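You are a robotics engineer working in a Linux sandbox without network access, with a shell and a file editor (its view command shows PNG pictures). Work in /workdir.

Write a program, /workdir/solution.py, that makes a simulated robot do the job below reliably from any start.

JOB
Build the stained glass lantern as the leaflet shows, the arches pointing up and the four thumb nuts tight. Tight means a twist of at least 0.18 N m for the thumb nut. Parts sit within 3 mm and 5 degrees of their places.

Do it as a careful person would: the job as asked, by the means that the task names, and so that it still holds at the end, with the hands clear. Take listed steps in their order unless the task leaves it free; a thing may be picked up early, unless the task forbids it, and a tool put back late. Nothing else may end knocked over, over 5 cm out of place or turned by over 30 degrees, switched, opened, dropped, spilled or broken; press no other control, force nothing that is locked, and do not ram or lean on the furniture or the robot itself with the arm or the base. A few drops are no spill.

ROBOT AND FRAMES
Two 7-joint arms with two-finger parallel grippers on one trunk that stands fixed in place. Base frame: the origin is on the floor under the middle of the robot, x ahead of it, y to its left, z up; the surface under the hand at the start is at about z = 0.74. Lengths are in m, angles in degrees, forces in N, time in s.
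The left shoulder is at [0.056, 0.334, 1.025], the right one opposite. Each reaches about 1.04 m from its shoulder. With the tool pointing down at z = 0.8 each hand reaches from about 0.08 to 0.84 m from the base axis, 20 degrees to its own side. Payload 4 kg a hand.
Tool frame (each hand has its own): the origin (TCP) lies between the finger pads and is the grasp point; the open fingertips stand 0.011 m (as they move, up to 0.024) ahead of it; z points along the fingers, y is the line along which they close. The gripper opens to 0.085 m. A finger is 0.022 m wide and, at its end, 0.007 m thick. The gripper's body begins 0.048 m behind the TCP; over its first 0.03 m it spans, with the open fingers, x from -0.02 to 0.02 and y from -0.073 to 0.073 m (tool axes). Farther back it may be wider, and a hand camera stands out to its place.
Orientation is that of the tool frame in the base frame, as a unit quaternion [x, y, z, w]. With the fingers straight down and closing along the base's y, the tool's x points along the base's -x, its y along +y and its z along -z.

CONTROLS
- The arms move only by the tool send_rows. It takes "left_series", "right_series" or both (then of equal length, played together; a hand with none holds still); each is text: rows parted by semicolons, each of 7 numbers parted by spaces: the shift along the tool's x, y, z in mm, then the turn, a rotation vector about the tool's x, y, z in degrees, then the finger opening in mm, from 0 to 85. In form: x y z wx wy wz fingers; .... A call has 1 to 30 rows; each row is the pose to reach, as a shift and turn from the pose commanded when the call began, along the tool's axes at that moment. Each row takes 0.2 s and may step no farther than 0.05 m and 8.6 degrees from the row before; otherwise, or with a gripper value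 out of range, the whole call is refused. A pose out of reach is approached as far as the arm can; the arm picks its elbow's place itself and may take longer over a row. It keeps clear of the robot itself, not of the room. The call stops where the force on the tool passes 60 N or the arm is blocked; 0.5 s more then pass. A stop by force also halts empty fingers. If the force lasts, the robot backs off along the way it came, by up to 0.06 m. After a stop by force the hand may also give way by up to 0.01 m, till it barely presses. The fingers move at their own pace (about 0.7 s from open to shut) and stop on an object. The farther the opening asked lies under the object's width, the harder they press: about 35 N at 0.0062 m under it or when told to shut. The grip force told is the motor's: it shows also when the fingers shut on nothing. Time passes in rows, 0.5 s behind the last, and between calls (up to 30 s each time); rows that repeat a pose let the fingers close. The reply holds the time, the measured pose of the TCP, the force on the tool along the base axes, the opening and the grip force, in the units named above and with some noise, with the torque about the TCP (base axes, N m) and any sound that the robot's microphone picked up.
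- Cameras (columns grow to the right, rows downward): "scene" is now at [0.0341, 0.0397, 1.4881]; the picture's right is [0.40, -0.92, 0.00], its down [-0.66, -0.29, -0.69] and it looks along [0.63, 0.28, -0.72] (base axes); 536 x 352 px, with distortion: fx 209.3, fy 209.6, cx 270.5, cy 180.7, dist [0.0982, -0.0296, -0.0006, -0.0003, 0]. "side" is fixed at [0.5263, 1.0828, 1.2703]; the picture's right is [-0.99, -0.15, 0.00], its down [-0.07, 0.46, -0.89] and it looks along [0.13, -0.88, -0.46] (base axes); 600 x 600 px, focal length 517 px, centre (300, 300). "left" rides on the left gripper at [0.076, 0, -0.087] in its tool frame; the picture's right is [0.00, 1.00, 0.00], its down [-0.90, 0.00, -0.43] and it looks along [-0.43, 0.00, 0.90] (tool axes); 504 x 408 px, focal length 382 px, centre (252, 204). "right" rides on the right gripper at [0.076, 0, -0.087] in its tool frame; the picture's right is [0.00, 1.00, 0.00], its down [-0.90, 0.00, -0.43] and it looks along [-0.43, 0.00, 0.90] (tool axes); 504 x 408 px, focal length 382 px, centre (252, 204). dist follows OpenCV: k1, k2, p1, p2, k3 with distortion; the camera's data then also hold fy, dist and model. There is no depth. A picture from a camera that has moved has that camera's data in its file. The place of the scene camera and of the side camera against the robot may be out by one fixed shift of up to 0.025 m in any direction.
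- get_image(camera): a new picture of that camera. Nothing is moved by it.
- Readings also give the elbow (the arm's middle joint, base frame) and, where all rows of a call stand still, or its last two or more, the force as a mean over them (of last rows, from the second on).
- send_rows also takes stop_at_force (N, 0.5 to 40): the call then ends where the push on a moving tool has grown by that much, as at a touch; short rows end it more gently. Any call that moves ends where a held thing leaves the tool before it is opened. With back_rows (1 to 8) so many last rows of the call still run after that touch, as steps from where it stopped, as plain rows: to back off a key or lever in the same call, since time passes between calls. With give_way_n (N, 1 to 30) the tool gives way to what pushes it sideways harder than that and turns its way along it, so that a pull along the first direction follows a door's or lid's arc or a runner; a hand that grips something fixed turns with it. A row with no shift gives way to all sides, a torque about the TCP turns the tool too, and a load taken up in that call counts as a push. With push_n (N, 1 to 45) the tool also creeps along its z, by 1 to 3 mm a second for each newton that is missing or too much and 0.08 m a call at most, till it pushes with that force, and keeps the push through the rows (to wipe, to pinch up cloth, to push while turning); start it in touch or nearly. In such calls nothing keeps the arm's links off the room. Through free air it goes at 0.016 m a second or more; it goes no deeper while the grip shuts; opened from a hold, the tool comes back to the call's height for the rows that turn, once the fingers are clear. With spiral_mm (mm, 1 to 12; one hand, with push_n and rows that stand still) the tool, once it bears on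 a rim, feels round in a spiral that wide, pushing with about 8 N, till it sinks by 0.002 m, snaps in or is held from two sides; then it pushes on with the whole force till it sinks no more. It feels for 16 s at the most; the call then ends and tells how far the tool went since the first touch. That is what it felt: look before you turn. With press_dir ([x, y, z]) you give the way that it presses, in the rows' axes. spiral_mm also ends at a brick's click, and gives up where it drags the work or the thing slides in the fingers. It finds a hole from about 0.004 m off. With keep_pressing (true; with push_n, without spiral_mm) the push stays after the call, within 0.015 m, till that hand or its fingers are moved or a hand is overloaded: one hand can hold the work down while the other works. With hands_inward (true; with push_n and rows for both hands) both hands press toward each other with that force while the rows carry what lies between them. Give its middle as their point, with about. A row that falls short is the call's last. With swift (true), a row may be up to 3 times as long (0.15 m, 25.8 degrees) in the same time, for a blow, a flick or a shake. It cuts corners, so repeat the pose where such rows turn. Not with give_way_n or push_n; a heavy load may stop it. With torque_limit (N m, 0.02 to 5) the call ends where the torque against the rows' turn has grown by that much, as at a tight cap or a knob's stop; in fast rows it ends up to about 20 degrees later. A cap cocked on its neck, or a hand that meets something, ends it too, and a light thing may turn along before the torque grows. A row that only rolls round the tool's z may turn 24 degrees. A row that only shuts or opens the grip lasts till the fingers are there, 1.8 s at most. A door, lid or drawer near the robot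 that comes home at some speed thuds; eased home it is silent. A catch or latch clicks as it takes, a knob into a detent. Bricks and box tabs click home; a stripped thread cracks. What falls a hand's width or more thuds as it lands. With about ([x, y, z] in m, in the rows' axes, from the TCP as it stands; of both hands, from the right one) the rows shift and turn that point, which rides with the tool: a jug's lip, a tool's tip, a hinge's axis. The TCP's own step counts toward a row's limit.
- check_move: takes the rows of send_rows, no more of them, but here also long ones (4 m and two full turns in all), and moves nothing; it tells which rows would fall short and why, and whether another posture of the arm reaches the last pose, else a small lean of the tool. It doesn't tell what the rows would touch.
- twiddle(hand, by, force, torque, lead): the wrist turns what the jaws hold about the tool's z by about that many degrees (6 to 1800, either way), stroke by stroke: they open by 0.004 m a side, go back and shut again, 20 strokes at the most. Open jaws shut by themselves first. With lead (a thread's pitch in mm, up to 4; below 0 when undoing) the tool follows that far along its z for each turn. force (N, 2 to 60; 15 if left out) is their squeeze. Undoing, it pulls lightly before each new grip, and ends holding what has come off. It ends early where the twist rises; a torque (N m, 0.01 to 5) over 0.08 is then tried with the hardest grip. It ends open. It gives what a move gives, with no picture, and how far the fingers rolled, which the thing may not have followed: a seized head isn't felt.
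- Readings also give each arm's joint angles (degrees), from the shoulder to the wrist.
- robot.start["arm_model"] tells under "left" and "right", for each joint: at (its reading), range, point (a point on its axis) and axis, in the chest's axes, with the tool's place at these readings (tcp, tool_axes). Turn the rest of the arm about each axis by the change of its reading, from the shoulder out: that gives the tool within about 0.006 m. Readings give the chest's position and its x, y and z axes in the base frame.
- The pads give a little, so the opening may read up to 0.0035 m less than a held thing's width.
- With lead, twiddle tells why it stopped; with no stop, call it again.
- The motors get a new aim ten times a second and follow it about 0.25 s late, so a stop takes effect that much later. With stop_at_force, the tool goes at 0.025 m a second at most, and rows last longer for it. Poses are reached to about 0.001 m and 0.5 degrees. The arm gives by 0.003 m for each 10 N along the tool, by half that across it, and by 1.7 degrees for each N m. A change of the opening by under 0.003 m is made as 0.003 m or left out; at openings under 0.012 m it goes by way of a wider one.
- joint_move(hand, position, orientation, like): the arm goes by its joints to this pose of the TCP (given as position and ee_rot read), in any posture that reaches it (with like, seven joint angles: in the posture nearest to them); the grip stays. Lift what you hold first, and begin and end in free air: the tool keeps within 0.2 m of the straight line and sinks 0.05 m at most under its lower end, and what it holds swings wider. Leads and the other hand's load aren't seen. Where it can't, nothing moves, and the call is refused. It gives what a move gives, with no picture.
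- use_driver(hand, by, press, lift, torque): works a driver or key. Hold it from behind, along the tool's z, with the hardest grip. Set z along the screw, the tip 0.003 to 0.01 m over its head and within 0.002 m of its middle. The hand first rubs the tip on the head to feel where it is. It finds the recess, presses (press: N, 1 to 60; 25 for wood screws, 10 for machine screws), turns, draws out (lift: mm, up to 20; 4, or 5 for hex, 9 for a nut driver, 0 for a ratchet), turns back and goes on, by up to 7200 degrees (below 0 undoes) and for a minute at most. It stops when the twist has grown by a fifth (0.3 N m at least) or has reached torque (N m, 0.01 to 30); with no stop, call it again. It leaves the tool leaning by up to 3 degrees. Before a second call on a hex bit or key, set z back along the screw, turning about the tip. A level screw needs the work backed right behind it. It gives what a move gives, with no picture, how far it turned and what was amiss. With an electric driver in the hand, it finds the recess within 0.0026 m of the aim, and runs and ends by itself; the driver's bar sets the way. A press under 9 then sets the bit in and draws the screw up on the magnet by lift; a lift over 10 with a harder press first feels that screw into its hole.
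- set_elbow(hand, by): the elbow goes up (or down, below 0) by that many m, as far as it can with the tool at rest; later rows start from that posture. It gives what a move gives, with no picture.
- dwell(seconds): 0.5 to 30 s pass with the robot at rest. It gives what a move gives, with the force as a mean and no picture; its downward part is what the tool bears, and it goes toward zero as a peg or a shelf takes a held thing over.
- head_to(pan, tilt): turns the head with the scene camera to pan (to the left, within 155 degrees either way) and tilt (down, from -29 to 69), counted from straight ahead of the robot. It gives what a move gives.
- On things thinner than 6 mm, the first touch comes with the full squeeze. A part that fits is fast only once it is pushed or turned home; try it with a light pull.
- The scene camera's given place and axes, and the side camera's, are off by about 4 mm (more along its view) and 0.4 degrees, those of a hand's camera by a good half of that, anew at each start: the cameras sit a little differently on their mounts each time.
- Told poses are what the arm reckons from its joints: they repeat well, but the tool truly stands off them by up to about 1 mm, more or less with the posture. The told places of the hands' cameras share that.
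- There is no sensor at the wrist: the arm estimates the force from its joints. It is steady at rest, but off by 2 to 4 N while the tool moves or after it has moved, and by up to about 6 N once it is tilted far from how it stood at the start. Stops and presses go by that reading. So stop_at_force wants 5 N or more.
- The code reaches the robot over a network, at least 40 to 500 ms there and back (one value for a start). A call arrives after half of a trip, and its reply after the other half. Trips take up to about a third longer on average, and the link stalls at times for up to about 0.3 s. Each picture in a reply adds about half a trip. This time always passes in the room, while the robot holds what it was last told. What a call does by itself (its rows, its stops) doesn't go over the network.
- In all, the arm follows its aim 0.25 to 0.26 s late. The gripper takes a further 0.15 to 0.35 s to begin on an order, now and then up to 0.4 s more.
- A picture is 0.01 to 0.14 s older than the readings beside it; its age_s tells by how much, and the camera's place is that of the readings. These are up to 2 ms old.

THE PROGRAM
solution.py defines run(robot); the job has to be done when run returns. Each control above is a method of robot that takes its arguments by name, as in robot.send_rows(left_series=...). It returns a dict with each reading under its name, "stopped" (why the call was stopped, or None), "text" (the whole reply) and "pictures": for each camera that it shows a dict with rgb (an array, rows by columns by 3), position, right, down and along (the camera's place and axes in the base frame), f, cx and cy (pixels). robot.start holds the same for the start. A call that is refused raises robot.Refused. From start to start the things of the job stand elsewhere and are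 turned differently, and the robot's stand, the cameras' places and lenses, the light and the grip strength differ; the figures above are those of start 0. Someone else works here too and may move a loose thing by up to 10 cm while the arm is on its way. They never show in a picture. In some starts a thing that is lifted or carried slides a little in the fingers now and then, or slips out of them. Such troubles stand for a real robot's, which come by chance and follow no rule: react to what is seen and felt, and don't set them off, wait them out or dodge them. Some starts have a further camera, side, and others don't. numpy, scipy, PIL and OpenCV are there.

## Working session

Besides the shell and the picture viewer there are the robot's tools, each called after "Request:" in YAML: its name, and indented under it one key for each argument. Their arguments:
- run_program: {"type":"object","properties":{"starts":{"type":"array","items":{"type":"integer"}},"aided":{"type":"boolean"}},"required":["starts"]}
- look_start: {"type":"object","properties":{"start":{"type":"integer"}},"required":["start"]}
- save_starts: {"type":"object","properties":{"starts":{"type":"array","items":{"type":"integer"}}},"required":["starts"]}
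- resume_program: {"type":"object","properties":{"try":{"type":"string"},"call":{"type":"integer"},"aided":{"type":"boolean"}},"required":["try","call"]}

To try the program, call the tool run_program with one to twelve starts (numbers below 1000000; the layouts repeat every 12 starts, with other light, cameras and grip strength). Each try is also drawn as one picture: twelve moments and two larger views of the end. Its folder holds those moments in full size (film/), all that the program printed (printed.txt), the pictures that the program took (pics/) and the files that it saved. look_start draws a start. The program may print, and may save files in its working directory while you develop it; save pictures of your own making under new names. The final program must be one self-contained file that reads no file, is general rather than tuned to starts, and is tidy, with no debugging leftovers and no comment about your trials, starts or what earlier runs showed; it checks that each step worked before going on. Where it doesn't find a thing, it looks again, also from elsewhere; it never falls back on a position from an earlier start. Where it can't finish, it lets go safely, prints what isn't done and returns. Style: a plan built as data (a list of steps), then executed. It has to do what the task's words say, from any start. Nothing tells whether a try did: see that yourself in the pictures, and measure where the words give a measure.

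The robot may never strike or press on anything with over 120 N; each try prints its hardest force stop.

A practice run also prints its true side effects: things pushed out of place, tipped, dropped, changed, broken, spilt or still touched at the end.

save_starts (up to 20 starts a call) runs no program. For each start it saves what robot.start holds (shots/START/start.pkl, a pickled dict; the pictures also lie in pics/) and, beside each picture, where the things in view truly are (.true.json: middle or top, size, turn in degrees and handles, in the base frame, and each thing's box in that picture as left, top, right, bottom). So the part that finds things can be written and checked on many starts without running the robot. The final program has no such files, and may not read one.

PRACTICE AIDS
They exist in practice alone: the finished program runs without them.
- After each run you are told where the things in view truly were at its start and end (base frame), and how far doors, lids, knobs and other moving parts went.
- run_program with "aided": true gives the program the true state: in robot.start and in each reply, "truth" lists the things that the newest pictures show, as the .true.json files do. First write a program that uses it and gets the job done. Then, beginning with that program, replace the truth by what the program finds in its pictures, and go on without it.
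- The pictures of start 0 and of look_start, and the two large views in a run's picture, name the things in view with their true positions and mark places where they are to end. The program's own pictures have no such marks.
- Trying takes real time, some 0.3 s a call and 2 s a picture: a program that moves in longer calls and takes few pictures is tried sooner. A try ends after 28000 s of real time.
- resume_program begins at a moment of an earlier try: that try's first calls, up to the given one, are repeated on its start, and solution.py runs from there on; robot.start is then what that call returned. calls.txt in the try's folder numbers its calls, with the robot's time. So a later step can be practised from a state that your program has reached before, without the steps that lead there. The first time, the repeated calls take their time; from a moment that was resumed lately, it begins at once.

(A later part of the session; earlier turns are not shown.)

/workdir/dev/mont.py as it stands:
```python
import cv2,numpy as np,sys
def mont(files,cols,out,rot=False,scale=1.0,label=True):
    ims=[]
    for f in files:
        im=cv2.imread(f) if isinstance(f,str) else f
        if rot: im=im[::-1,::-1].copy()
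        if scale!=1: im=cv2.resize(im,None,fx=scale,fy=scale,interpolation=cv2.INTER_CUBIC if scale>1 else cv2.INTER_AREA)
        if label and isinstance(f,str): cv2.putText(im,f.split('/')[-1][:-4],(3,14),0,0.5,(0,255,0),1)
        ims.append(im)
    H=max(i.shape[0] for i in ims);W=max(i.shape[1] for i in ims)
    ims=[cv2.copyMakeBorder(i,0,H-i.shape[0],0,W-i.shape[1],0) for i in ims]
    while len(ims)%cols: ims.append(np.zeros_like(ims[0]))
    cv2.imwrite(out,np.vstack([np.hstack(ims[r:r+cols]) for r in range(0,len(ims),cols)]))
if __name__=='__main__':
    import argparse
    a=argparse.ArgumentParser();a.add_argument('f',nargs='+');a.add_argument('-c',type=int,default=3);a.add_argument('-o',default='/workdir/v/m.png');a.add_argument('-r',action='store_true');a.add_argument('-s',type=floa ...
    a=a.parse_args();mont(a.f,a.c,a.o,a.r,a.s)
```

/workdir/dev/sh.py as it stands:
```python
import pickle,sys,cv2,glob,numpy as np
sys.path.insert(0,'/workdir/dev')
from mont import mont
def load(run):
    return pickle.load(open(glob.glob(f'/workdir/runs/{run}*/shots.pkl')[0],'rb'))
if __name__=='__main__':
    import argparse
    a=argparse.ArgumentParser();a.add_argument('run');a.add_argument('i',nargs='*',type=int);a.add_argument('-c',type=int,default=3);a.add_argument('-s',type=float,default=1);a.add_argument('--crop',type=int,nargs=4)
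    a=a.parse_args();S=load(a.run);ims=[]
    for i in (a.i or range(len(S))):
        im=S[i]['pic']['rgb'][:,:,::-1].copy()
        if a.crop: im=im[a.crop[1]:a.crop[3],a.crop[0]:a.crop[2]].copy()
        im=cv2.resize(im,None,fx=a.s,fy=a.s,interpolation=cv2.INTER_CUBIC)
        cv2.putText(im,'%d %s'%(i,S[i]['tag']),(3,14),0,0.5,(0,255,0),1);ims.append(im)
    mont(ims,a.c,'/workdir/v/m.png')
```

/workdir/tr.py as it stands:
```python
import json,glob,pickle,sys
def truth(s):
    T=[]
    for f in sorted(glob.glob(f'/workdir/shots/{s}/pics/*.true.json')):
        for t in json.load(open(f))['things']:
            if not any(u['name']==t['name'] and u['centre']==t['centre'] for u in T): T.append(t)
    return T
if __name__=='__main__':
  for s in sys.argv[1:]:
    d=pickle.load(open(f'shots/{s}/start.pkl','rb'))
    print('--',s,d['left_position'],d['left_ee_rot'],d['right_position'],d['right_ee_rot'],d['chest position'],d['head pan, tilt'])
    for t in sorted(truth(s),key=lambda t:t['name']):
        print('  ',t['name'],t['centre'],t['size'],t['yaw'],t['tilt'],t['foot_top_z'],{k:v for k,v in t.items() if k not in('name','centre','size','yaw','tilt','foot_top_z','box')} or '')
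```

```bash
cd /workdir; python3 tr.py 0 1 2 3 4 5 6 7 8 9 10 11 | cut -c1-150; cat dev/t_survey.py dev/mot1.py
```

```text
-- 0 [0.4597, 0.2892, 1.0503] [0.0, 1.0, 0.0, 0.001] [0.4434, -0.1226, 1.0888] [0.0, 1.0, -0.001, 0.001] [-0.0, -0.0001, 1.0247] [23.8, 46.2]
   blue pane [0.739, 0.372, 0.798] [0.079, 0.004, 0.104] -89.0 0 [0.746, 0.85] 
   candle [0.838, 0.111, 0.765] [0.038, 0.038, 0.05] -135.0 0 [0.74, 0.79] 
   corner post [0.44, 0.192, 0.801] [0.02, 0.02, 0.11] -74.0 0 [0.746, 0.856] 
   corner post [0.458, 0.128, 0.801] [0.02, 0.02, 0.11] -74.0 0 [0.746, 0.856] 
   corner post [0.504, 0.21, 0.801] [0.02, 0.02, 0.11] -74.0 0 [0.746, 0.856] 
   corner post [0.522, 0.146, 0.801] [0.02, 0.02, 0.11] -74.0 0 [0.746, 0.856] 
   crown plate [0.516, 0.487, 0.749] [0.12, 0.12, 0.018] 42.0 0 [0.74, 0.758] 
   green pane [0.791, 0.372, 0.798] [0.079, 0.004, 0.104] -89.0 0 [0.746, 0.85] 
   lantern base [0.647, 0.197, 0.807] [0.134, 0.135, 0.135] -2.0 0 [0.74, 0.875] 
   lantern roof [0.43, -0.003, 0.775] [0.072, 0.072, 0.071] 76.0 0 [0.74, 0.811] 
   red pane [0.635, 0.37, 0.798] [0.079, 0.004, 0.104] -89.0 0 [0.746, 0.85] 
   thumb nut [0.617, -0.135, 0.754] [0.026, 0.026, 0.029] -166.0 0 [0.74, 0.769] 
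   thumb nut [0.692, -0.001, 0.754] [0.026, 0.026, 0.029] -74.0 0 [0.74, 0.769] 
   thumb nut [0.565, -0.113, 0.754] [0.026, 0.026, 0.029] 105.0 0 [0.74, 0.769] 
   thumb nut [0.567, -0.192, 0.754] [0.026, 0.026, 0.029] -144.0 0 [0.74, 0.769] 
   yellow pane [0.687, 0.371, 0.798] [0.079, 0.004, 0.104] -89.0 0 [0.746, 0.85] 
-- 1 [0.5331, 0.3301, 1.0031] [0.0, 1.0, 0.0, 0.0] [0.5318, -0.1109, 1.017] [0.0, 1.0, 0.0, 0.0] [-0.0, 0.0001, 1.0249] [6.1, 50.0]
   blue pane [0.662, 0.268, 0.798] [0.079, 0.004, 0.104] -91.0 0 [0.746, 0.85] 
   candle [0.883, -0.064, 0.765] [0.038, 0.038, 0.05] -90.0 0 [0.74, 0.79] 
   corner post [0.519, -0.073, 0.801] [0.02, 0.02, 0.11] -84.0 0 [0.746, 0.856] 
   corner post [0.526, -0.139, 0.801] [0.02, 0.02, 0.11] -84.0 0 [0.746, 0.856] 
   corner post [0.585, -0.066, 0.801] [0.02, 0.02, 0.11] -84.0 0 [0.746, 0.856] 
   corner post [0.591, -0.132, 0.801] [0.02, 0.02, 0.11] -84.0 0 [0.746, 0.856] 
   crown plate [0.586, 0.454, 0.749] [0.12, 0.12, 0.018] -65.0 0 [0.74, 0.758] 
   green pane [0.714, 0.267, 0.798] [0.079, 0.004, 0.104] -91.0 0 [0.746, 0.85] 
   lantern base [0.558, 0.102, 0.807] [0.134, 0.135, 0.135] -53.0 0 [0.74, 0.875] 
   lantern roof [0.601, -0.238, 0.775] [0.072, 0.072, 0.071] 71.0 0 [0.74, 0.811] 
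   red pane [0.558, 0.269, 0.798] [0.079, 0.004, 0.104] -91.0 0 [0.746, 0.85] 
   thumb nut [0.702, -0.075, 0.754] [0.026, 0.026, 0.029] -20.0 0 [0.74, 0.769] 
   thumb nut [0.707, -0.248, 0.754] [0.026, 0.026, 0.029] -116.0 0 [0.74, 0.769] 
   thumb nut [0.698, 0.145, 0.754] [0.026, 0.026, 0.029] -106.0 0 [0.74, 0.769] 
   thumb nut [0.821, -0.09, 0.754] [0.026, 0.026, 0.029] -29.0 0 [0.74, 0.769] 
   yellow pane [0.61, 0.268, 0.798] [0.079, 0.004, 0.104] -91.0 0 [0.746, 0.85] 
-- 2 [0.4567, 0.4305, 1.0847] [-0.001, 1.0, 0.001, 0.001] [0.3736, -0.0415, 1.0774] [0.0, 1.0, 0.0, 0.0] [-0.0001, -0.0001, 1.0247] [11.2, 48.9]
   blue pane [0.653, 0.367, 0.798] [0.079, 0.004, 0.104] -91.0 0 [0.746, 0.85] 
   candle [0.763, -0.012, 0.765] [0.038, 0.038, 0.05] -76.0 0 [0.74, 0.79] 
   corner post [0.54, 0.058, 0.801] [0.02, 0.02, 0.11] -73.0 0 [0.746, 0.856] 
   corner post [0.559, -0.005, 0.801] [0.02, 0.02, 0.11] -73.0 0 [0.746, 0.856] 
   corner post [0.603, 0.077, 0.801] [0.02, 0.02, 0.11] -73.0 0 [0.746, 0.856] 
   corner post [0.622, 0.014, 0.801] [0.02, 0.02, 0.11] -73.0 0 [0.746, 0.856] 
   crown plate [0.611, 0.505, 0.749] [0.12, 0.12, 0.018] 171.0 0 [0.74, 0.758] 
   green pane [0.705, 0.366, 0.798] [0.079, 0.004, 0.104] -91.0 0 [0.746, 0.85] 
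   lantern base [0.602, 0.212, 0.807] [0.134, 0.135, 0.135] 10.0 0 [0.74, 0.875] 
   lantern roof [0.752, 0.189, 0.775] [0.072, 0.072, 0.071] -179.0 0 [0.74, 0.811] 
   red pane [0.55, 0.369, 0.798] [0.079, 0.004, 0.104] -91.0 0 [0.746, 0.85] 
   thumb nut [0.742, 0.086, 0.754] [0.026, 0.026, 0.029] 73.0 0 [0.74, 0.769] 
   thumb nut [0.871, -0.04, 0.754] [0.026, 0.026, 0.029] 23.0 0 [0.74, 0.769] 
   thumb nut [0.488, 0.314, 0.754] [0.026, 0.026, 0.029] -11.0 0 [0.74, 0.769] 
   thumb nut [0.532, -0.181, 0.754] [0.026, 0.026, 0.029] 180.0 0 [0.74, 0.769] 
   yellow pane [0.601, 0.368, 0.798] [0.079, 0.004, 0.104] -91.0 0 [0.746, 0.85] 
-- 3 [0.4712, 0.2715, 1.0736] [-0.001, 1.0, -0.001, 0.0] [0.5313, -0.1141, 0.9961] [0.001, 1.0, 0.0, 0.001] [-0.0001, -0.0001, 1.0248] [11.2, 49.0]
   blue pane [0.703, 0.315, 0.798] [0.079, 0.004, 0.104] -90.0 0 [0.746, 0.85] 
   candle [0.914, -0.114, 0.765] [0.038, 0.038, 0.05] -38.0 0 [0.74, 0.79] 
   corner post [0.561, 0.001, 0.801] [0.02, 0.02, 0.11] -104.0 0 [0.746, 0.856] 
   corner post [0.545, -0.064, 0.801] [0.02, 0.02, 0.11] -104.0 0 [0.746, 0.856] 
   corner post [0.625, -0.015, 0.801] [0.02, 0.02, 0.11] -104.0 0 [0.746, 0.856] 
   corner post [0.609, -0.079, 0.801] [0.02, 0.02, 0.11] -104.0 0 [0.746, 0.856] 
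   crown plate [0.545, 0.504, 0.749] [0.12, 0.12, 0.018] -20.0 0 [0.74, 0.758] 
   green pane [0.755, 0.315, 0.798] [0.079, 0.004, 0.104] -90.0 0 [0.746, 0.85] 
   lantern base [0.601, 0.153, 0.807] [0.134, 0.135, 0.135] -147.0 0 [0.74, 0.875] 
   lantern roof [0.805, 0.134, 0.775] [0.072, 0.072, 0.071] -171.0 0 [0.74, 0.811] 
   red pane [0.599, 0.315, 0.798] [0.079, 0.004, 0.104] -90.0 0 [0.746, 0.85] 
   thumb nut [0.671, -0.16, 0.754] [0.026, 0.026, 0.029] -98.0 0 [0.74, 0.769] 
   thumb nut [0.763, -0.001, 0.754] [0.026, 0.026, 0.029] 145.0 0 [0.74, 0.769] 
   thumb nut [0.724, -0.21, 0.754] [0.026, 0.026, 0.029] 94.0 0 [0.74, 0.769] 
   thumb nut [0.596, -0.269, 0.754] [0.026, 0.026, 0.029] 161.0 0 [0.74, 0.769] 
   yellow pane [0.651, 0.315, 0.798] [0.079, 0.004, 0.104] -90.0 0 [0.746, 0.85] 
-- 4 [0.4365, 0.1435, 1.0469] [0.001, 1.0, 0.0, 0.0] [0.421, -0.1855, 1.0939] [0.001, 1.0, 0.0, 0.0] [0.0, 0.0, 1.0248] [-0.7, 51.4]
   blue pane [0.622, 0.251, 0.798] [0.079, 0.004, 0.104] -68.0 0 [0.746, 0.85] 
   candle [0.528, -0.124, 0.765] [0.038, 0.038, 0.05] -164.0 0 [0.74, 0.79] 
   corner post [0.636, -0.045, 0.801] [0.02, 0.02, 0.11] -91.0 0 [0.746, 0.856] 
   corner post [0.635, -0.111, 0.801] [0.02, 0.02, 0.11] -91.0 0 [0.746, 0.856] 
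   corner post [0.702, -0.046, 0.801] [0.02, 0.02, 0.11] -91.0 0 [0.746, 0.856] 
   corner post [0.701, -0.112, 0.801] [0.02, 0.02, 0.11] -91.0 0 [0.746, 0.856] 
   crown plate [0.794, 0.312, 0.749] [0.12, 0.12, 0.018] -82.0 0 [0.74, 0.758] 
   green pane [0.67, 0.271, 0.798] [0.079, 0.004, 0.104] -68.0 0 [0.746, 0.85] 
   lantern base [0.512, 0.059, 0.807] [0.134, 0.135, 0.135] -77.0 0 [0.74, 0.875] 
   lantern roof [0.804, -0.034, 0.775] [0.072, 0.072, 0.071] 109.0 0 [0.74, 0.811] 
   red pane [0.526, 0.212, 0.798] [0.079, 0.004, 0.104] -68.0 0 [0.746, 0.85] 
   thumb nut [0.493, -0.236, 0.754] [0.026, 0.026, 0.029] 108.0 0 [0.74, 0.769] 
   thumb nut [0.665, -0.179, 0.754] [0.026, 0.026, 0.029] 149.0 0 [0.74, 0.769] 
   thumb nut [0.63, 0.125, 0.754] [0.026, 0.026, 0.029] -108.0 0 [0.74, 0.769] 
   thumb nut [0.593, -0.29, 0.754] [0.026, 0.026, 0.029] -15.0 0 [0.74, 0.769] 
   yellow pane [0.574, 0.232, 0.798] [0.079, 0.004, 0.104] -68.0 0 [0.746, 0.85] 
-- 5 [0.4398, 0.3198, 1.0583] [0.0, 1.0, 0.0, 0.001] [0.453, -0.0799, 1.0312] [0.001, 1.0, 0.0, 0.0] [0.0001, -0.0001, 1.0248] [7.6, 51.7]
   blue pane [0.718, 0.317, 0.798] [0.079, 0.004, 0.104] -97.0 0 [0.746, 0.85] 
   candle [0.561, 0.084, 0.765] [0.038, 0.038, 0.05] 58.0 0 [0.74, 0.79] 
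   corner post [0.636, 0.019, 0.801] [0.02, 0.02, 0.11] -81.0 0 [0.746, 0.856] 
   corner post [0.646, -0.046, 0.801] [0.02, 0.02, 0.11] -81.0 0 [0.746, 0.856] 
   corner post [0.701, 0.029, 0.801] [0.02, 0.02, 0.11] -81.0 0 [0.746, 0.856] 
   corner post [0.711, -0.036, 0.801] [0.02, 0.02, 0.11] -81.0 0 [0.746, 0.856] 
   crown plate [0.806, 0.481, 0.749] [0.12, 0.12, 0.018] -107.0 0 [0.74, 0.758] 
   green pane [0.77, 0.311, 0.798] [0.079, 0.004, 0.104] -97.0 0 [0.746, 0.85] 
   lantern base [0.728, 0.154, 0.807] [0.134, 0.135, 0.135] 5.0 0 [0.74, 0.875] 
   lantern roof [0.881, -0.035, 0.775] [0.072, 0.072, 0.071] -163.0 0 [0.74, 0.811] 
   red pane [0.615, 0.329, 0.798] [0.079, 0.004, 0.104] -97.0 0 [0.746, 0.85] 
   thumb nut [0.444, -0.052, 0.754] [0.026, 0.026, 0.029] 3.0 0 [0.74, 0.769] 
   thumb nut [0.377, -0.051, 0.754] [0.026, 0.026, 0.029] -56.0 0 [0.74, 0.769] 
   thumb nut [0.525, -0.144, 0.754] [0.026, 0.026, 0.029] 66.0 0 [0.74, 0.769] 
   thumb nut [0.453, 0.063, 0.754] [0.026, 0.026, 0.029] -128.0 0 [0.74, 0.769] 
   yellow pane [0.666, 0.323, 0.798] [0.079, 0.004, 0.104] -97.0 0 [0.746, 0.85] 
-- 6 [0.4357, 0.1473, 1.0745] [0.0, 1.0, -0.001, 0.001] [0.413, -0.2035, 1.0909] [-0.002, 1.0, 0.001, 0.002] [0.0002, -0.0002, 1.0248] [7.2, 49.5]
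   blue pane [0.664, 0.232, 0.798] [0.079, 0.004, 0.104] -87.0 0 [0.746, 0.85] 
   candle [0.812, -0.047, 0.765] [0.038, 0.038, 0.05] -27.0 0 [0.74, 0.79] 
   corner post [0.604, -0.07, 0.801] [0.02, 0.02, 0.11] -92.0 0 [0.746, 0.856] 
   corner post [0.602, -0.136, 0.801] [0.02, 0.02, 0.11] -92.0 0 [0.746, 0.856] 
   corner post [0.67, -0.072, 0.801] [0.02, 0.02, 0.11] -92.0 0 [0.746, 0.856] 
   corner post [0.668, -0.138, 0.801] [0.02, 0.02, 0.11] -92.0 0 [0.746, 0.856] 
   crown plate [0.847, 0.398, 0.749] [0.12, 0.12, 0.018] 179.0 0 [0.74, 0.758] 
   green pane [0.716, 0.234, 0.798] [0.079, 0.004, 0.104] -87.0 0 [0.746, 0.85] 
   lantern base [0.658, 0.055, 0.807] [0.134, 0.135, 0.135] 175.0 0 [0.74, 0.875] 
   lantern roof [0.859, -0.144, 0.775] [0.072, 0.072, 0.071] 167.0 0 [0.74, 0.811] 
   red pane [0.56, 0.227, 0.798] [0.079, 0.004, 0.104] -87.0 0 [0.746, 0.85] 
   thumb nut [0.74, -0.221, 0.754] [0.026, 0.026, 0.029] -23.0 0 [0.74, 0.769] 
   thumb nut [0.51, -0.134, 0.754] [0.026, 0.026, 0.029] 98.0 0 [0.74, 0.769] 
   thumb nut [0.993, -0.201, 0.754] [0.026, 0.026, 0.029] -20.0 0 [0.74, 0.769] 
   thumb nut [0.759, -0.145, 0.754] [0.026, 0.026, 0.029] 60.0 0 [0.74, 0.769] 
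   yellow pane [0.612, 0.229, 0.798] [0.079, 0.004, 0.104] -87.0 0 [0.746, 0.85] 
-- 7 [0.4491, 0.438, 1.0813] [0.0, 1.0, 0.0, 0.0] [0.454, -0.0722, 1.0298] [0.0, 1.0, 0.0, 0.0] [0.0001, -0.0001, 1.0249] [14.3, 56.9]
   blue pane [0.683, 0.336, 0.798] [0.079, 0.004, 0.104] -80.0 0 [0.746, 0.85] 
   candle [0.774, -0.032, 0.765] [0.038, 0.038, 0.05] 148.0 0 [0.74, 0.79] 
   corner post [0.621, 0.025, 0.801] [0.02, 0.02, 0.11] -107.0 0 [0.746, 0.856] 
   corner post [0.602, -0.038, 0.801] [0.02, 0.02, 0.11] -107.0 0 [0.746, 0.856] 
   corner post [0.684, 0.006, 0.801] [0.02, 0.02, 0.11] -107.0 0 [0.746, 0.856] 
   corner post [0.665, -0.057, 0.801] [0.02, 0.02, 0.11] -107.0 0 [0.746, 0.856] 
   crown plate [0.743, 0.524, 0.749] [0.12, 0.12, 0.018] -131.0 0 [0.74, 0.758] 
   green pane [0.734, 0.345, 0.798] [0.079, 0.004, 0.104] -80.0 0 [0.746, 0.85] 
   lantern base [0.675, 0.168, 0.807] [0.134, 0.135, 0.135] -87.0 0 [0.74, 0.875] 
   lantern roof [0.826, 0.168, 0.775] [0.072, 0.072, 0.071] -18.0 0 [0.74, 0.811] 
   red pane [0.581, 0.318, 0.798] [0.079, 0.004, 0.104] -80.0 0 [0.746, 0.85] 
   thumb nut [0.544, 0.214, 0.754] [0.026, 0.026, 0.029] 13.0 0 [0.74, 0.769] 
   thumb nut [0.572, -0.121, 0.754] [0.026, 0.026, 0.029] -103.0 0 [0.74, 0.769] 
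   thumb nut [0.537, -0.059, 0.754] [0.026, 0.026, 0.029] -64.0 0 [0.74, 0.769] 
   thumb nut [0.457, 0.092, 0.754] [0.026, 0.026, 0.029] -146.0 0 [0.74, 0.769] 
   yellow pane [0.632, 0.327, 0.798] [0.079, 0.004, 0.104] -80.0 0 [0.746, 0.85] 
-- 8 [0.5112, 0.184, 0.9988] [0.0, 1.0, 0.0, 0.0] [0.5145, -0.1742, 0.9975] [0.0, 1.0, 0.0, 0.0] [-0.0, 0.0002, 1.0248] [0.2, 51.2]
   blue pane [0.718, 0.158, 0.798] [0.079, 0.004, 0.104] -88.0 0 [0.746, 0.85] 
   candle [0.745, -0.14, 0.765] [0.038, 0.038, 0.05] 20.0 0 [0.74, 0.79] 
   corner post [0.613, -0.126, 0.801] [0.02, 0.02, 0.11] -88.0 0 [0.746, 0.856] 
   corner post [0.615, -0.192, 0.801] [0.02, 0.02, 0.11] -88.0 0 [0.746, 0.856] 
   corner post [0.679, -0.124, 0.801] [0.02, 0.02, 0.11] -88.0 0 [0.746, 0.856] 
   corner post [0.68, -0.19, 0.801] [0.02, 0.02, 0.11] -88.0 0 [0.746, 0.856] 
   crown plate [0.74, 0.341, 0.749] [0.12, 0.12, 0.018] -86.0 0 [0.74, 0.758] 
   green pane [0.77, 0.16, 0.798] [0.079, 0.004, 0.104] -88.0 0 [0.746, 0.85] 
   lantern base [0.652, 0.002, 0.807] [0.134, 0.135, 0.135] 164.0 0 [0.74, 0.875] 
   lantern roof [0.719, -0.341, 0.775] [0.072, 0.072, 0.071] -172.0 0 [0.74, 0.811] 
   red pane [0.614, 0.154, 0.798] [0.079, 0.004, 0.104] -88.0 0 [0.746, 0.85] 
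   thumb nut [0.489, 0.075, 0.754] [0.026, 0.026, 0.029] -96.0 0 [0.74, 0.769] 
   thumb nut [0.434, -0.228, 0.754] [0.026, 0.026, 0.029] -64.0 0 [0.74, 0.769] 
   thumb nut [0.905, -0.303, 0.754] [0.026, 0.026, 0.029] 98.0 0 [0.74, 0.769] 
   thumb nut [0.51, -0.187, 0.754] [0.026, 0.026, 0.029] 126.0 0 [0.74, 0.769] 
   yellow pane [0.666, 0.156, 0.798] [0.079, 0.004, 0.104] -88.0 0 [0.746, 0.85] 
-- 9 [0.4624, 0.2859, 1.0429] [0.0, 1.0, 0.0, 0.001] [0.504, -0.2031, 1.0128] [0.0, 1.0, 0.0, 0.001] [-0.0001, -0.0, 1.0246] [17.5, 42.7]
   blue pane [0.702, 0.219, 0.798] [0.079, 0.004, 0.104] -92.0 0 [0.746, 0.85] 
   candle [0.727, -0.162, 0.765] [0.038, 0.038, 0.05] 49.0 0 [0.74, 0.79] 
   corner post [0.441, -0.079, 0.801] [0.02, 0.02, 0.11] -94.0 0 [0.746, 0.856] 
   corner post [0.437, -0.145, 0.801] [0.02, 0.02, 0.11] -94.0 0 [0.746, 0.856] 
   corner post [0.507, -0.084, 0.801] [0.02, 0.02, 0.11] -94.0 0 [0.746, 0.856] 
   corner post [0.502, -0.149, 0.801] [0.02, 0.02, 0.11] -94.0 0 [0.746, 0.856] 
   crown plate [0.424, 0.259, 0.749] [0.12, 0.12, 0.018] -114.0 0 [0.74, 0.758] 
   green pane [0.754, 0.217, 0.798] [0.079, 0.004, 0.104] -92.0 0 [0.746, 0.85] 
   lantern base [0.596, 0.057, 0.807] [0.134, 0.135, 0.135] -89.0 0 [0.74, 0.875] 
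   lantern roof [0.678, -0.287, 0.775] [0.072, 0.072, 0.071] -49.0 0 [0.74, 0.811] 
   red pane [0.598, 0.223, 0.798] [0.079, 0.004, 0.104] -92.0 0 [0.746, 0.85] 
   thumb nut [0.81, -0.088, 0.754] [0.026, 0.026, 0.029] 167.0 0 [0.74, 0.769] 
   thumb nut [0.487, -0.22, 0.754] [0.026, 0.026, 0.029] -119.0 0 [0.74, 0.769] 
   thumb nut [0.669, -0.068, 0.754] [0.026, 0.026, 0.029] 134.0 0 [0.74, 0.769] 
   thumb nut [0.649, -0.13, 0.754] [0.026, 0.026, 0.029] -122.0 0 [0.74, 0.769] 
   yellow pane [0.65, 0.221, 0.798] [0.079, 0.004, 0.104] -92.0 0 [0.746, 0.85] 
-- 10 [0.4955, 0.2228, 1.0638] [0.0, 1.0, -0.002, 0.001] [0.4406, -0.1311, 1.0418] [0.0, 1.0, 0.0, 0.0] [-0.0001, -0.0001, 1.0247] [13.9, 57.7]
   blue pane [0.653, 0.215, 0.798] [0.079, 0.004, 0.104] -90.0 0 [0.746, 0.85] 
   candle [0.705, -0.071, 0.765] [0.038, 0.038, 0.05] 178.0 0 [0.74, 0.79] 
   corner post [0.516, -0.066, 0.801] [0.02, 0.02, 0.11] -111.0 0 [0.746, 0.856] 
   corner post [0.492, -0.128, 0.801] [0.02, 0.02, 0.11] -111.0 0 [0.746, 0.856] 
   corner post [0.577, -0.09, 0.801] [0.02, 0.02, 0.11] -111.0 0 [0.746, 0.856] 
   corner post [0.553, -0.152, 0.801] [0.02, 0.02, 0.11] -111.0 0 [0.746, 0.856] 
   crown plate [0.546, 0.413, 0.749] [0.12, 0.12, 0.018] -156.0 0 [0.74, 0.758] 
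   green pane [0.705, 0.215, 0.798] [0.079, 0.004, 0.104] -90.0 0 [0.746, 0.85] 
   lantern base [0.548, 0.075, 0.807] [0.134, 0.135, 0.135] 93.0 0 [0.74, 0.875] 
   lantern roof [0.821, 0.011, 0.775] [0.072, 0.072, 0.071] -64.0 0 [0.74, 0.811] 
   red pane [0.549, 0.215, 0.798] [0.079, 0.004, 0.104] -90.0 0 [0.746, 0.85] 
   thumb nut [0.708, -0.244, 0.754] [0.026, 0.026, 0.029] -61.0 0 [0.74, 0.769] 
   thumb nut [0.58, -0.292, 0.754] [0.026, 0.026, 0.029] 143.0 0 [0.74, 0.769] 
   thumb nut [0.882, -0.123, 0.754] [0.026, 0.026, 0.029] 153.0 0 [0.74, 0.769] 
   thumb nut [0.694, 0.027, 0.754] [0.026, 0.026, 0.029] 66.0 0 [0.74, 0.769] 
   yellow pane [0.601, 0.215, 0.798] [0.079, 0.004, 0.104] -90.0 0 [0.746, 0.85] 
-- 11 [0.481, 0.2522, 1.0054] [0.0, 1.0, 0.0, -0.001] [0.4437, -0.1217, 1.0484] [0.0, 1.0, -0.001, 0.0] [0.0, 0.0, 1.0248] [12.6, 49.7]
   blue pane [0.666, 0.325, 0.798] [0.079, 0.004, 0.104] -86.0 0 [0.746, 0.85] 
   candle [0.526, -0.164, 0.765] [0.038, 0.038, 0.05] -106.0 0 [0.74, 0.79] 
   corner post [0.564, -0.017, 0.801] [0.02, 0.02, 0.11] -94.0 0 [0.746, 0.856] 
   corner post [0.56, -0.082, 0.801] [0.02, 0.02, 0.11] -94.0 0 [0.746, 0.856] 
   corner post [0.63, -0.021, 0.801] [0.02, 0.02, 0.11] -94.0 0 [0.746, 0.856] 
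   corner post [0.626, -0.087, 0.801] [0.02, 0.02, 0.11] -94.0 0 [0.746, 0.856] 
   crown plate [0.503, 0.483, 0.749] [0.12, 0.12, 0.018] -3.0 0 [0.74, 0.758] 
   green pane [0.717, 0.328, 0.798] [0.079, 0.004, 0.104] -86.0 0 [0.746, 0.85] 
   lantern base [0.652, 0.144, 0.807] [0.134, 0.135, 0.135] -75.0 0 [0.74, 0.875] 
   lantern roof [0.805, 0.019, 0.775] [0.072, 0.072, 0.071] 160.0 0 [0.74, 0.811] 
   red pane [0.562, 0.317, 0.798] [0.079, 0.004, 0.104] -86.0 0 [0.746, 0.85] 
   thumb nut [0.905, -0.057, 0.754] [0.026, 0.026, 0.029] 24.0 0 [0.74, 0.769] 
   thumb nut [0.498, 0.1, 0.754] [0.026, 0.026, 0.029] 31.0 0 [0.74, 0.769] 
   thumb nut [0.659, -0.151, 0.754] [0.026, 0.026, 0.029] 108.0 0 [0.74, 0.769] 
   thumb nut [0.741, -0.148, 0.754] [0.026, 0.026, 0.029] 15.0 0 [0.74, 0.769] 
   yellow pane [0.614, 0.321, 0.798] [0.079, 0.004, 0.104] -86.0 0 [0.746, 0.85] 
import pickle
SH=[]
class View:
    def __init__(s,pic,arm):
        SH.append(dict(pic=pic,h=arm.name,tag='',r={k:v for k,v in arm.rig.reading.items() if k not in('pictures','text','truth')}))
def run(robot):
    rig=Rig(robot); L,R=rig.arms
    for (xl,yl,tl),(xr,yr,tr) in [((450,200,25),(450,-320,25)),((680,200,42),(680,-320,42)),((680,500,42),(680,-30,42)),((450,500,25),(450,-30,25))]:
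        rt={a:a.route([tool_pose((x,y,1060),180,-t)]) for a,(x,y,t) in ((L,(xl,yl,tl)),(R,(xr,yr,tr)))}
        rt={a:p+p[-1:] for a,p in rt.items()}
        s=rig.play(rt)
        if s: print(s)
        L.look();R.look()
    pickle.dump(SH,open('shots.pkl','wb'))
    print(L.reading('joint angles'),R.reading('joint angles'))
import numpy as np, cv2, time, pickle
from scipy.spatial.transform import Rotation as Rot
np.set_printoptions(precision=4,suppress=True,linewidth=160)
DOWN = Rot.from_quat([0,1,0,0])
def pose(r,h): return np.array(r[h+'_position']), Rot.from_quat(r[h+'_ee_rot'])
def ori(yaw,tilt=0): return Rot.from_euler('z',yaw,degrees=True)*Rot.from_euler('y',-tilt,degrees=True)*DOWN
def yawof(R):
    y=R.apply([0,1,0]); return np.degrees(np.arctan2(-y[0],y[1]))
class M:
    def __init__(s,robot):
        s.robot=robot; s.r=robot.start; s.gap={h:min(85,round(s.r[h+'_finger_gap']*1000)) for h in('left','right')}; s.shots=[]
    def rows(s,h,poses,**kw):
        p0,R0=pose(s.r,h)
        out=[]
        for p,R in poses:
            out.append(' '.join('%.2f'%v for v in [*(R0.inv().apply(p-p0)*1000),*np.degrees((R0.inv()*R).as_rotvec()),s.gap[h]]))
        s.r=s.robot.send_rows(**{h+'_series':';'.join(out)},**kw)
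        if s.r['stopped']: print('STOP',s.r['stopped'])
        return s.r
    def go(s,h,p,R=None,gap=None,step=0.04,astep=8,hold=0,turn=None,**kw):
        p0,R0=pose(s.r,h); p=np.array(p,float)
        if R is None: R=R0
        if gap is not None: s.gap[h]=gap
        w=(R*R0.inv()).as_rotvec()
        n=int(max(1,np.ceil(np.linalg.norm(p-p0)/step),np.ceil(np.degrees(np.linalg.norm(w))/astep)))
        P=[(p0+(p-p0)*i/n,Rot.from_rotvec(w*i/n)*R0) for i in range(1,n+1)]
        P+=[P[-1]]*hold
        for k in range(0,len(P),30):
            s.rows(h,P[k:k+30],**kw)
            if s.r['stopped']: break
        return s.r
    def rel(s,h,d,**kw):
        return s.go(h,pose(s.r,h)[0]+np.array(d),**kw)
    def grip(s,h,g,n=5):
        s.gap[h]=g
        s.r=s.robot.send_rows(**{h+'_series':';'.join(['0 0 0 0 0 0 %.1f'%g]*n)})
        return s.r
    def dwell(s,t=0.5):
        s.r=s.robot.dwell(seconds=t); return s.r
    def snap(s,h,tag=''):
        r=s.robot.get_image(camera=h)
        pic=r['pictures'][h]
        s.shots.append(dict(pic=pic,h=h,tag=tag,r={k:v for k,v in s.r.items() if k not in('pictures','text')}))
        return pic
    def save(s): pickle.dump(s.shots,open('shots.pkl','wb'))
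    def show(s,h,tag=''):
        p,R=pose(s.r,h); z=R.apply([0,0,1])
        print(tag,'t',s.r['time'],p,'yaw %.2f'%yawof(R),'z',z[:2],'F',s.r[h+'_force'],'T',s.r[h+'_wrist_torque'],'gap',s.r[h+'_finger_gap'],s.r[h+'_gripper_force'],'q',s.r[h+'_joint angles'])
    def view(s,h,target,yaw,tilt,dist,**kw):
        R=ori(yaw,tilt); al=R.apply([-0.43,0,0.9028]); c=np.array(target)-al*dist
        return s.go(h,c-R.apply([0.076,0,-0.087]),R,**kw)
def truth(r,name): return [t for t in r['truth'] if t['name']==name]
```

```bash
cd /workdir; python3 dev/sh.py 005_start10 -c 5 -s 0.75; python3 -c "
import sys; sys.path.insert(0,'dev')
from sh import load
S=load('005_start10'); print(len(S)); print([ (i,s['tag']) for i,s in enumerate(S)]); print(S[0].keys(), S[0]['pic'].keys())"
```

```text
24
[(0, 'base0'), (1, 'base45'), (2, 'base90'), (3, 'base135'), (4, 'base180'), (5, 'base225'), (6, 'base270'), (7, 'basenear180'), (8, 'basenear90'), (9, 'crownfar'), (10, 'crown'), (11, 'crown'), (12, 'crown'), (13, 'panes'), (14, 'panes'), (15, 'panes'), (16, 'posts'), (17, 'posts'), (18, 'posts'), (19, 'posts'), (20, 'nut'), (21, 'nut'), (22, 'candle'), (23, 'roof')]
dict_keys(['pic', 'h', 'tag', 'r']) dict_keys(['position', 'right', 'down', 'along', 'f', 'cx', 'cy', 'age_s', 'rgb'])
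```

View /workdir/start0/pics/000_scene.png

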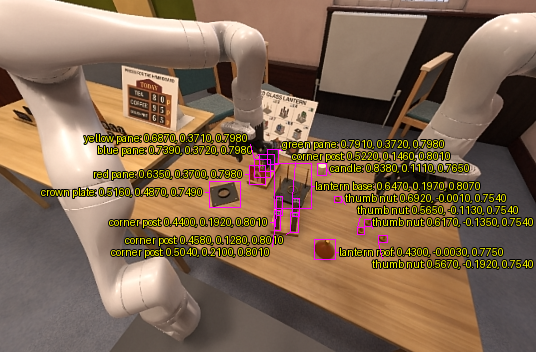

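View /workdir/v/m.png

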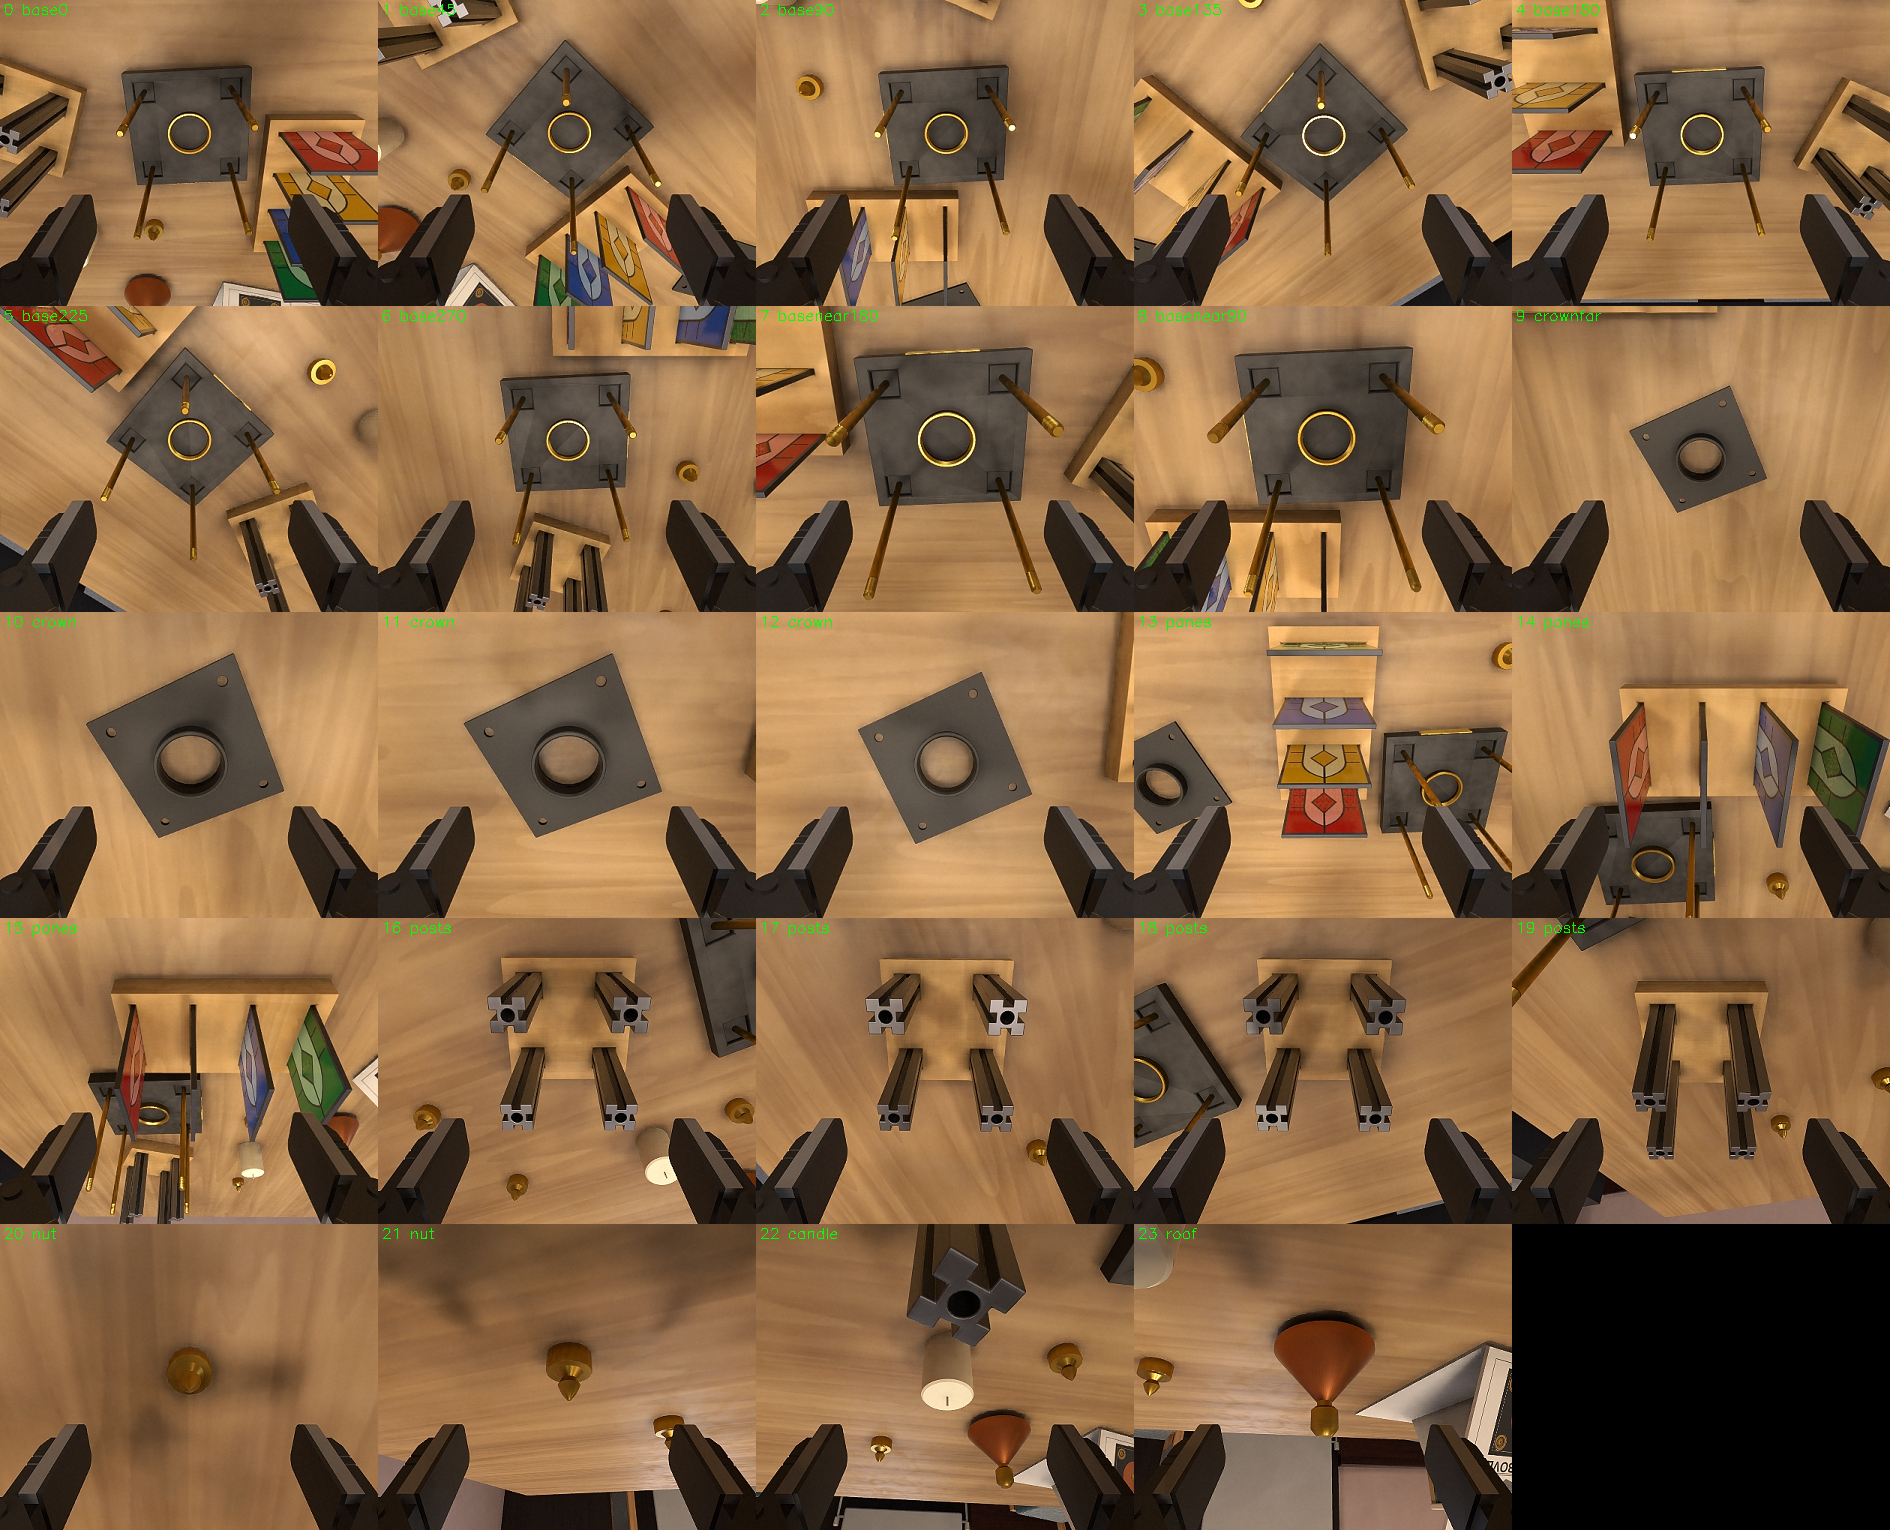

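```bash
cd /workdir; python3 - <<'E'
import sys; sys.path.insert(0,'dev')
from sh import load, mont
import cv2
ims=[]
for s in (12,13,14,15,16,17,18,31,20,21,34,23):
    S=load(f'008_start{s}')
    for i in (2,5):
        im=S[i]['pic']['rgb'][:,:,::-1].copy(); im=cv2.resize(im,None,fx=.62,fy=.62,interpolation=cv2.INTER_AREA); cv2.putText(im,f'{s} {i}',(3,14),0,.5,(0,255,0)); ims.append(im)
mont(ims,6,'v/m.png')
E
```

```text
(no output)
```

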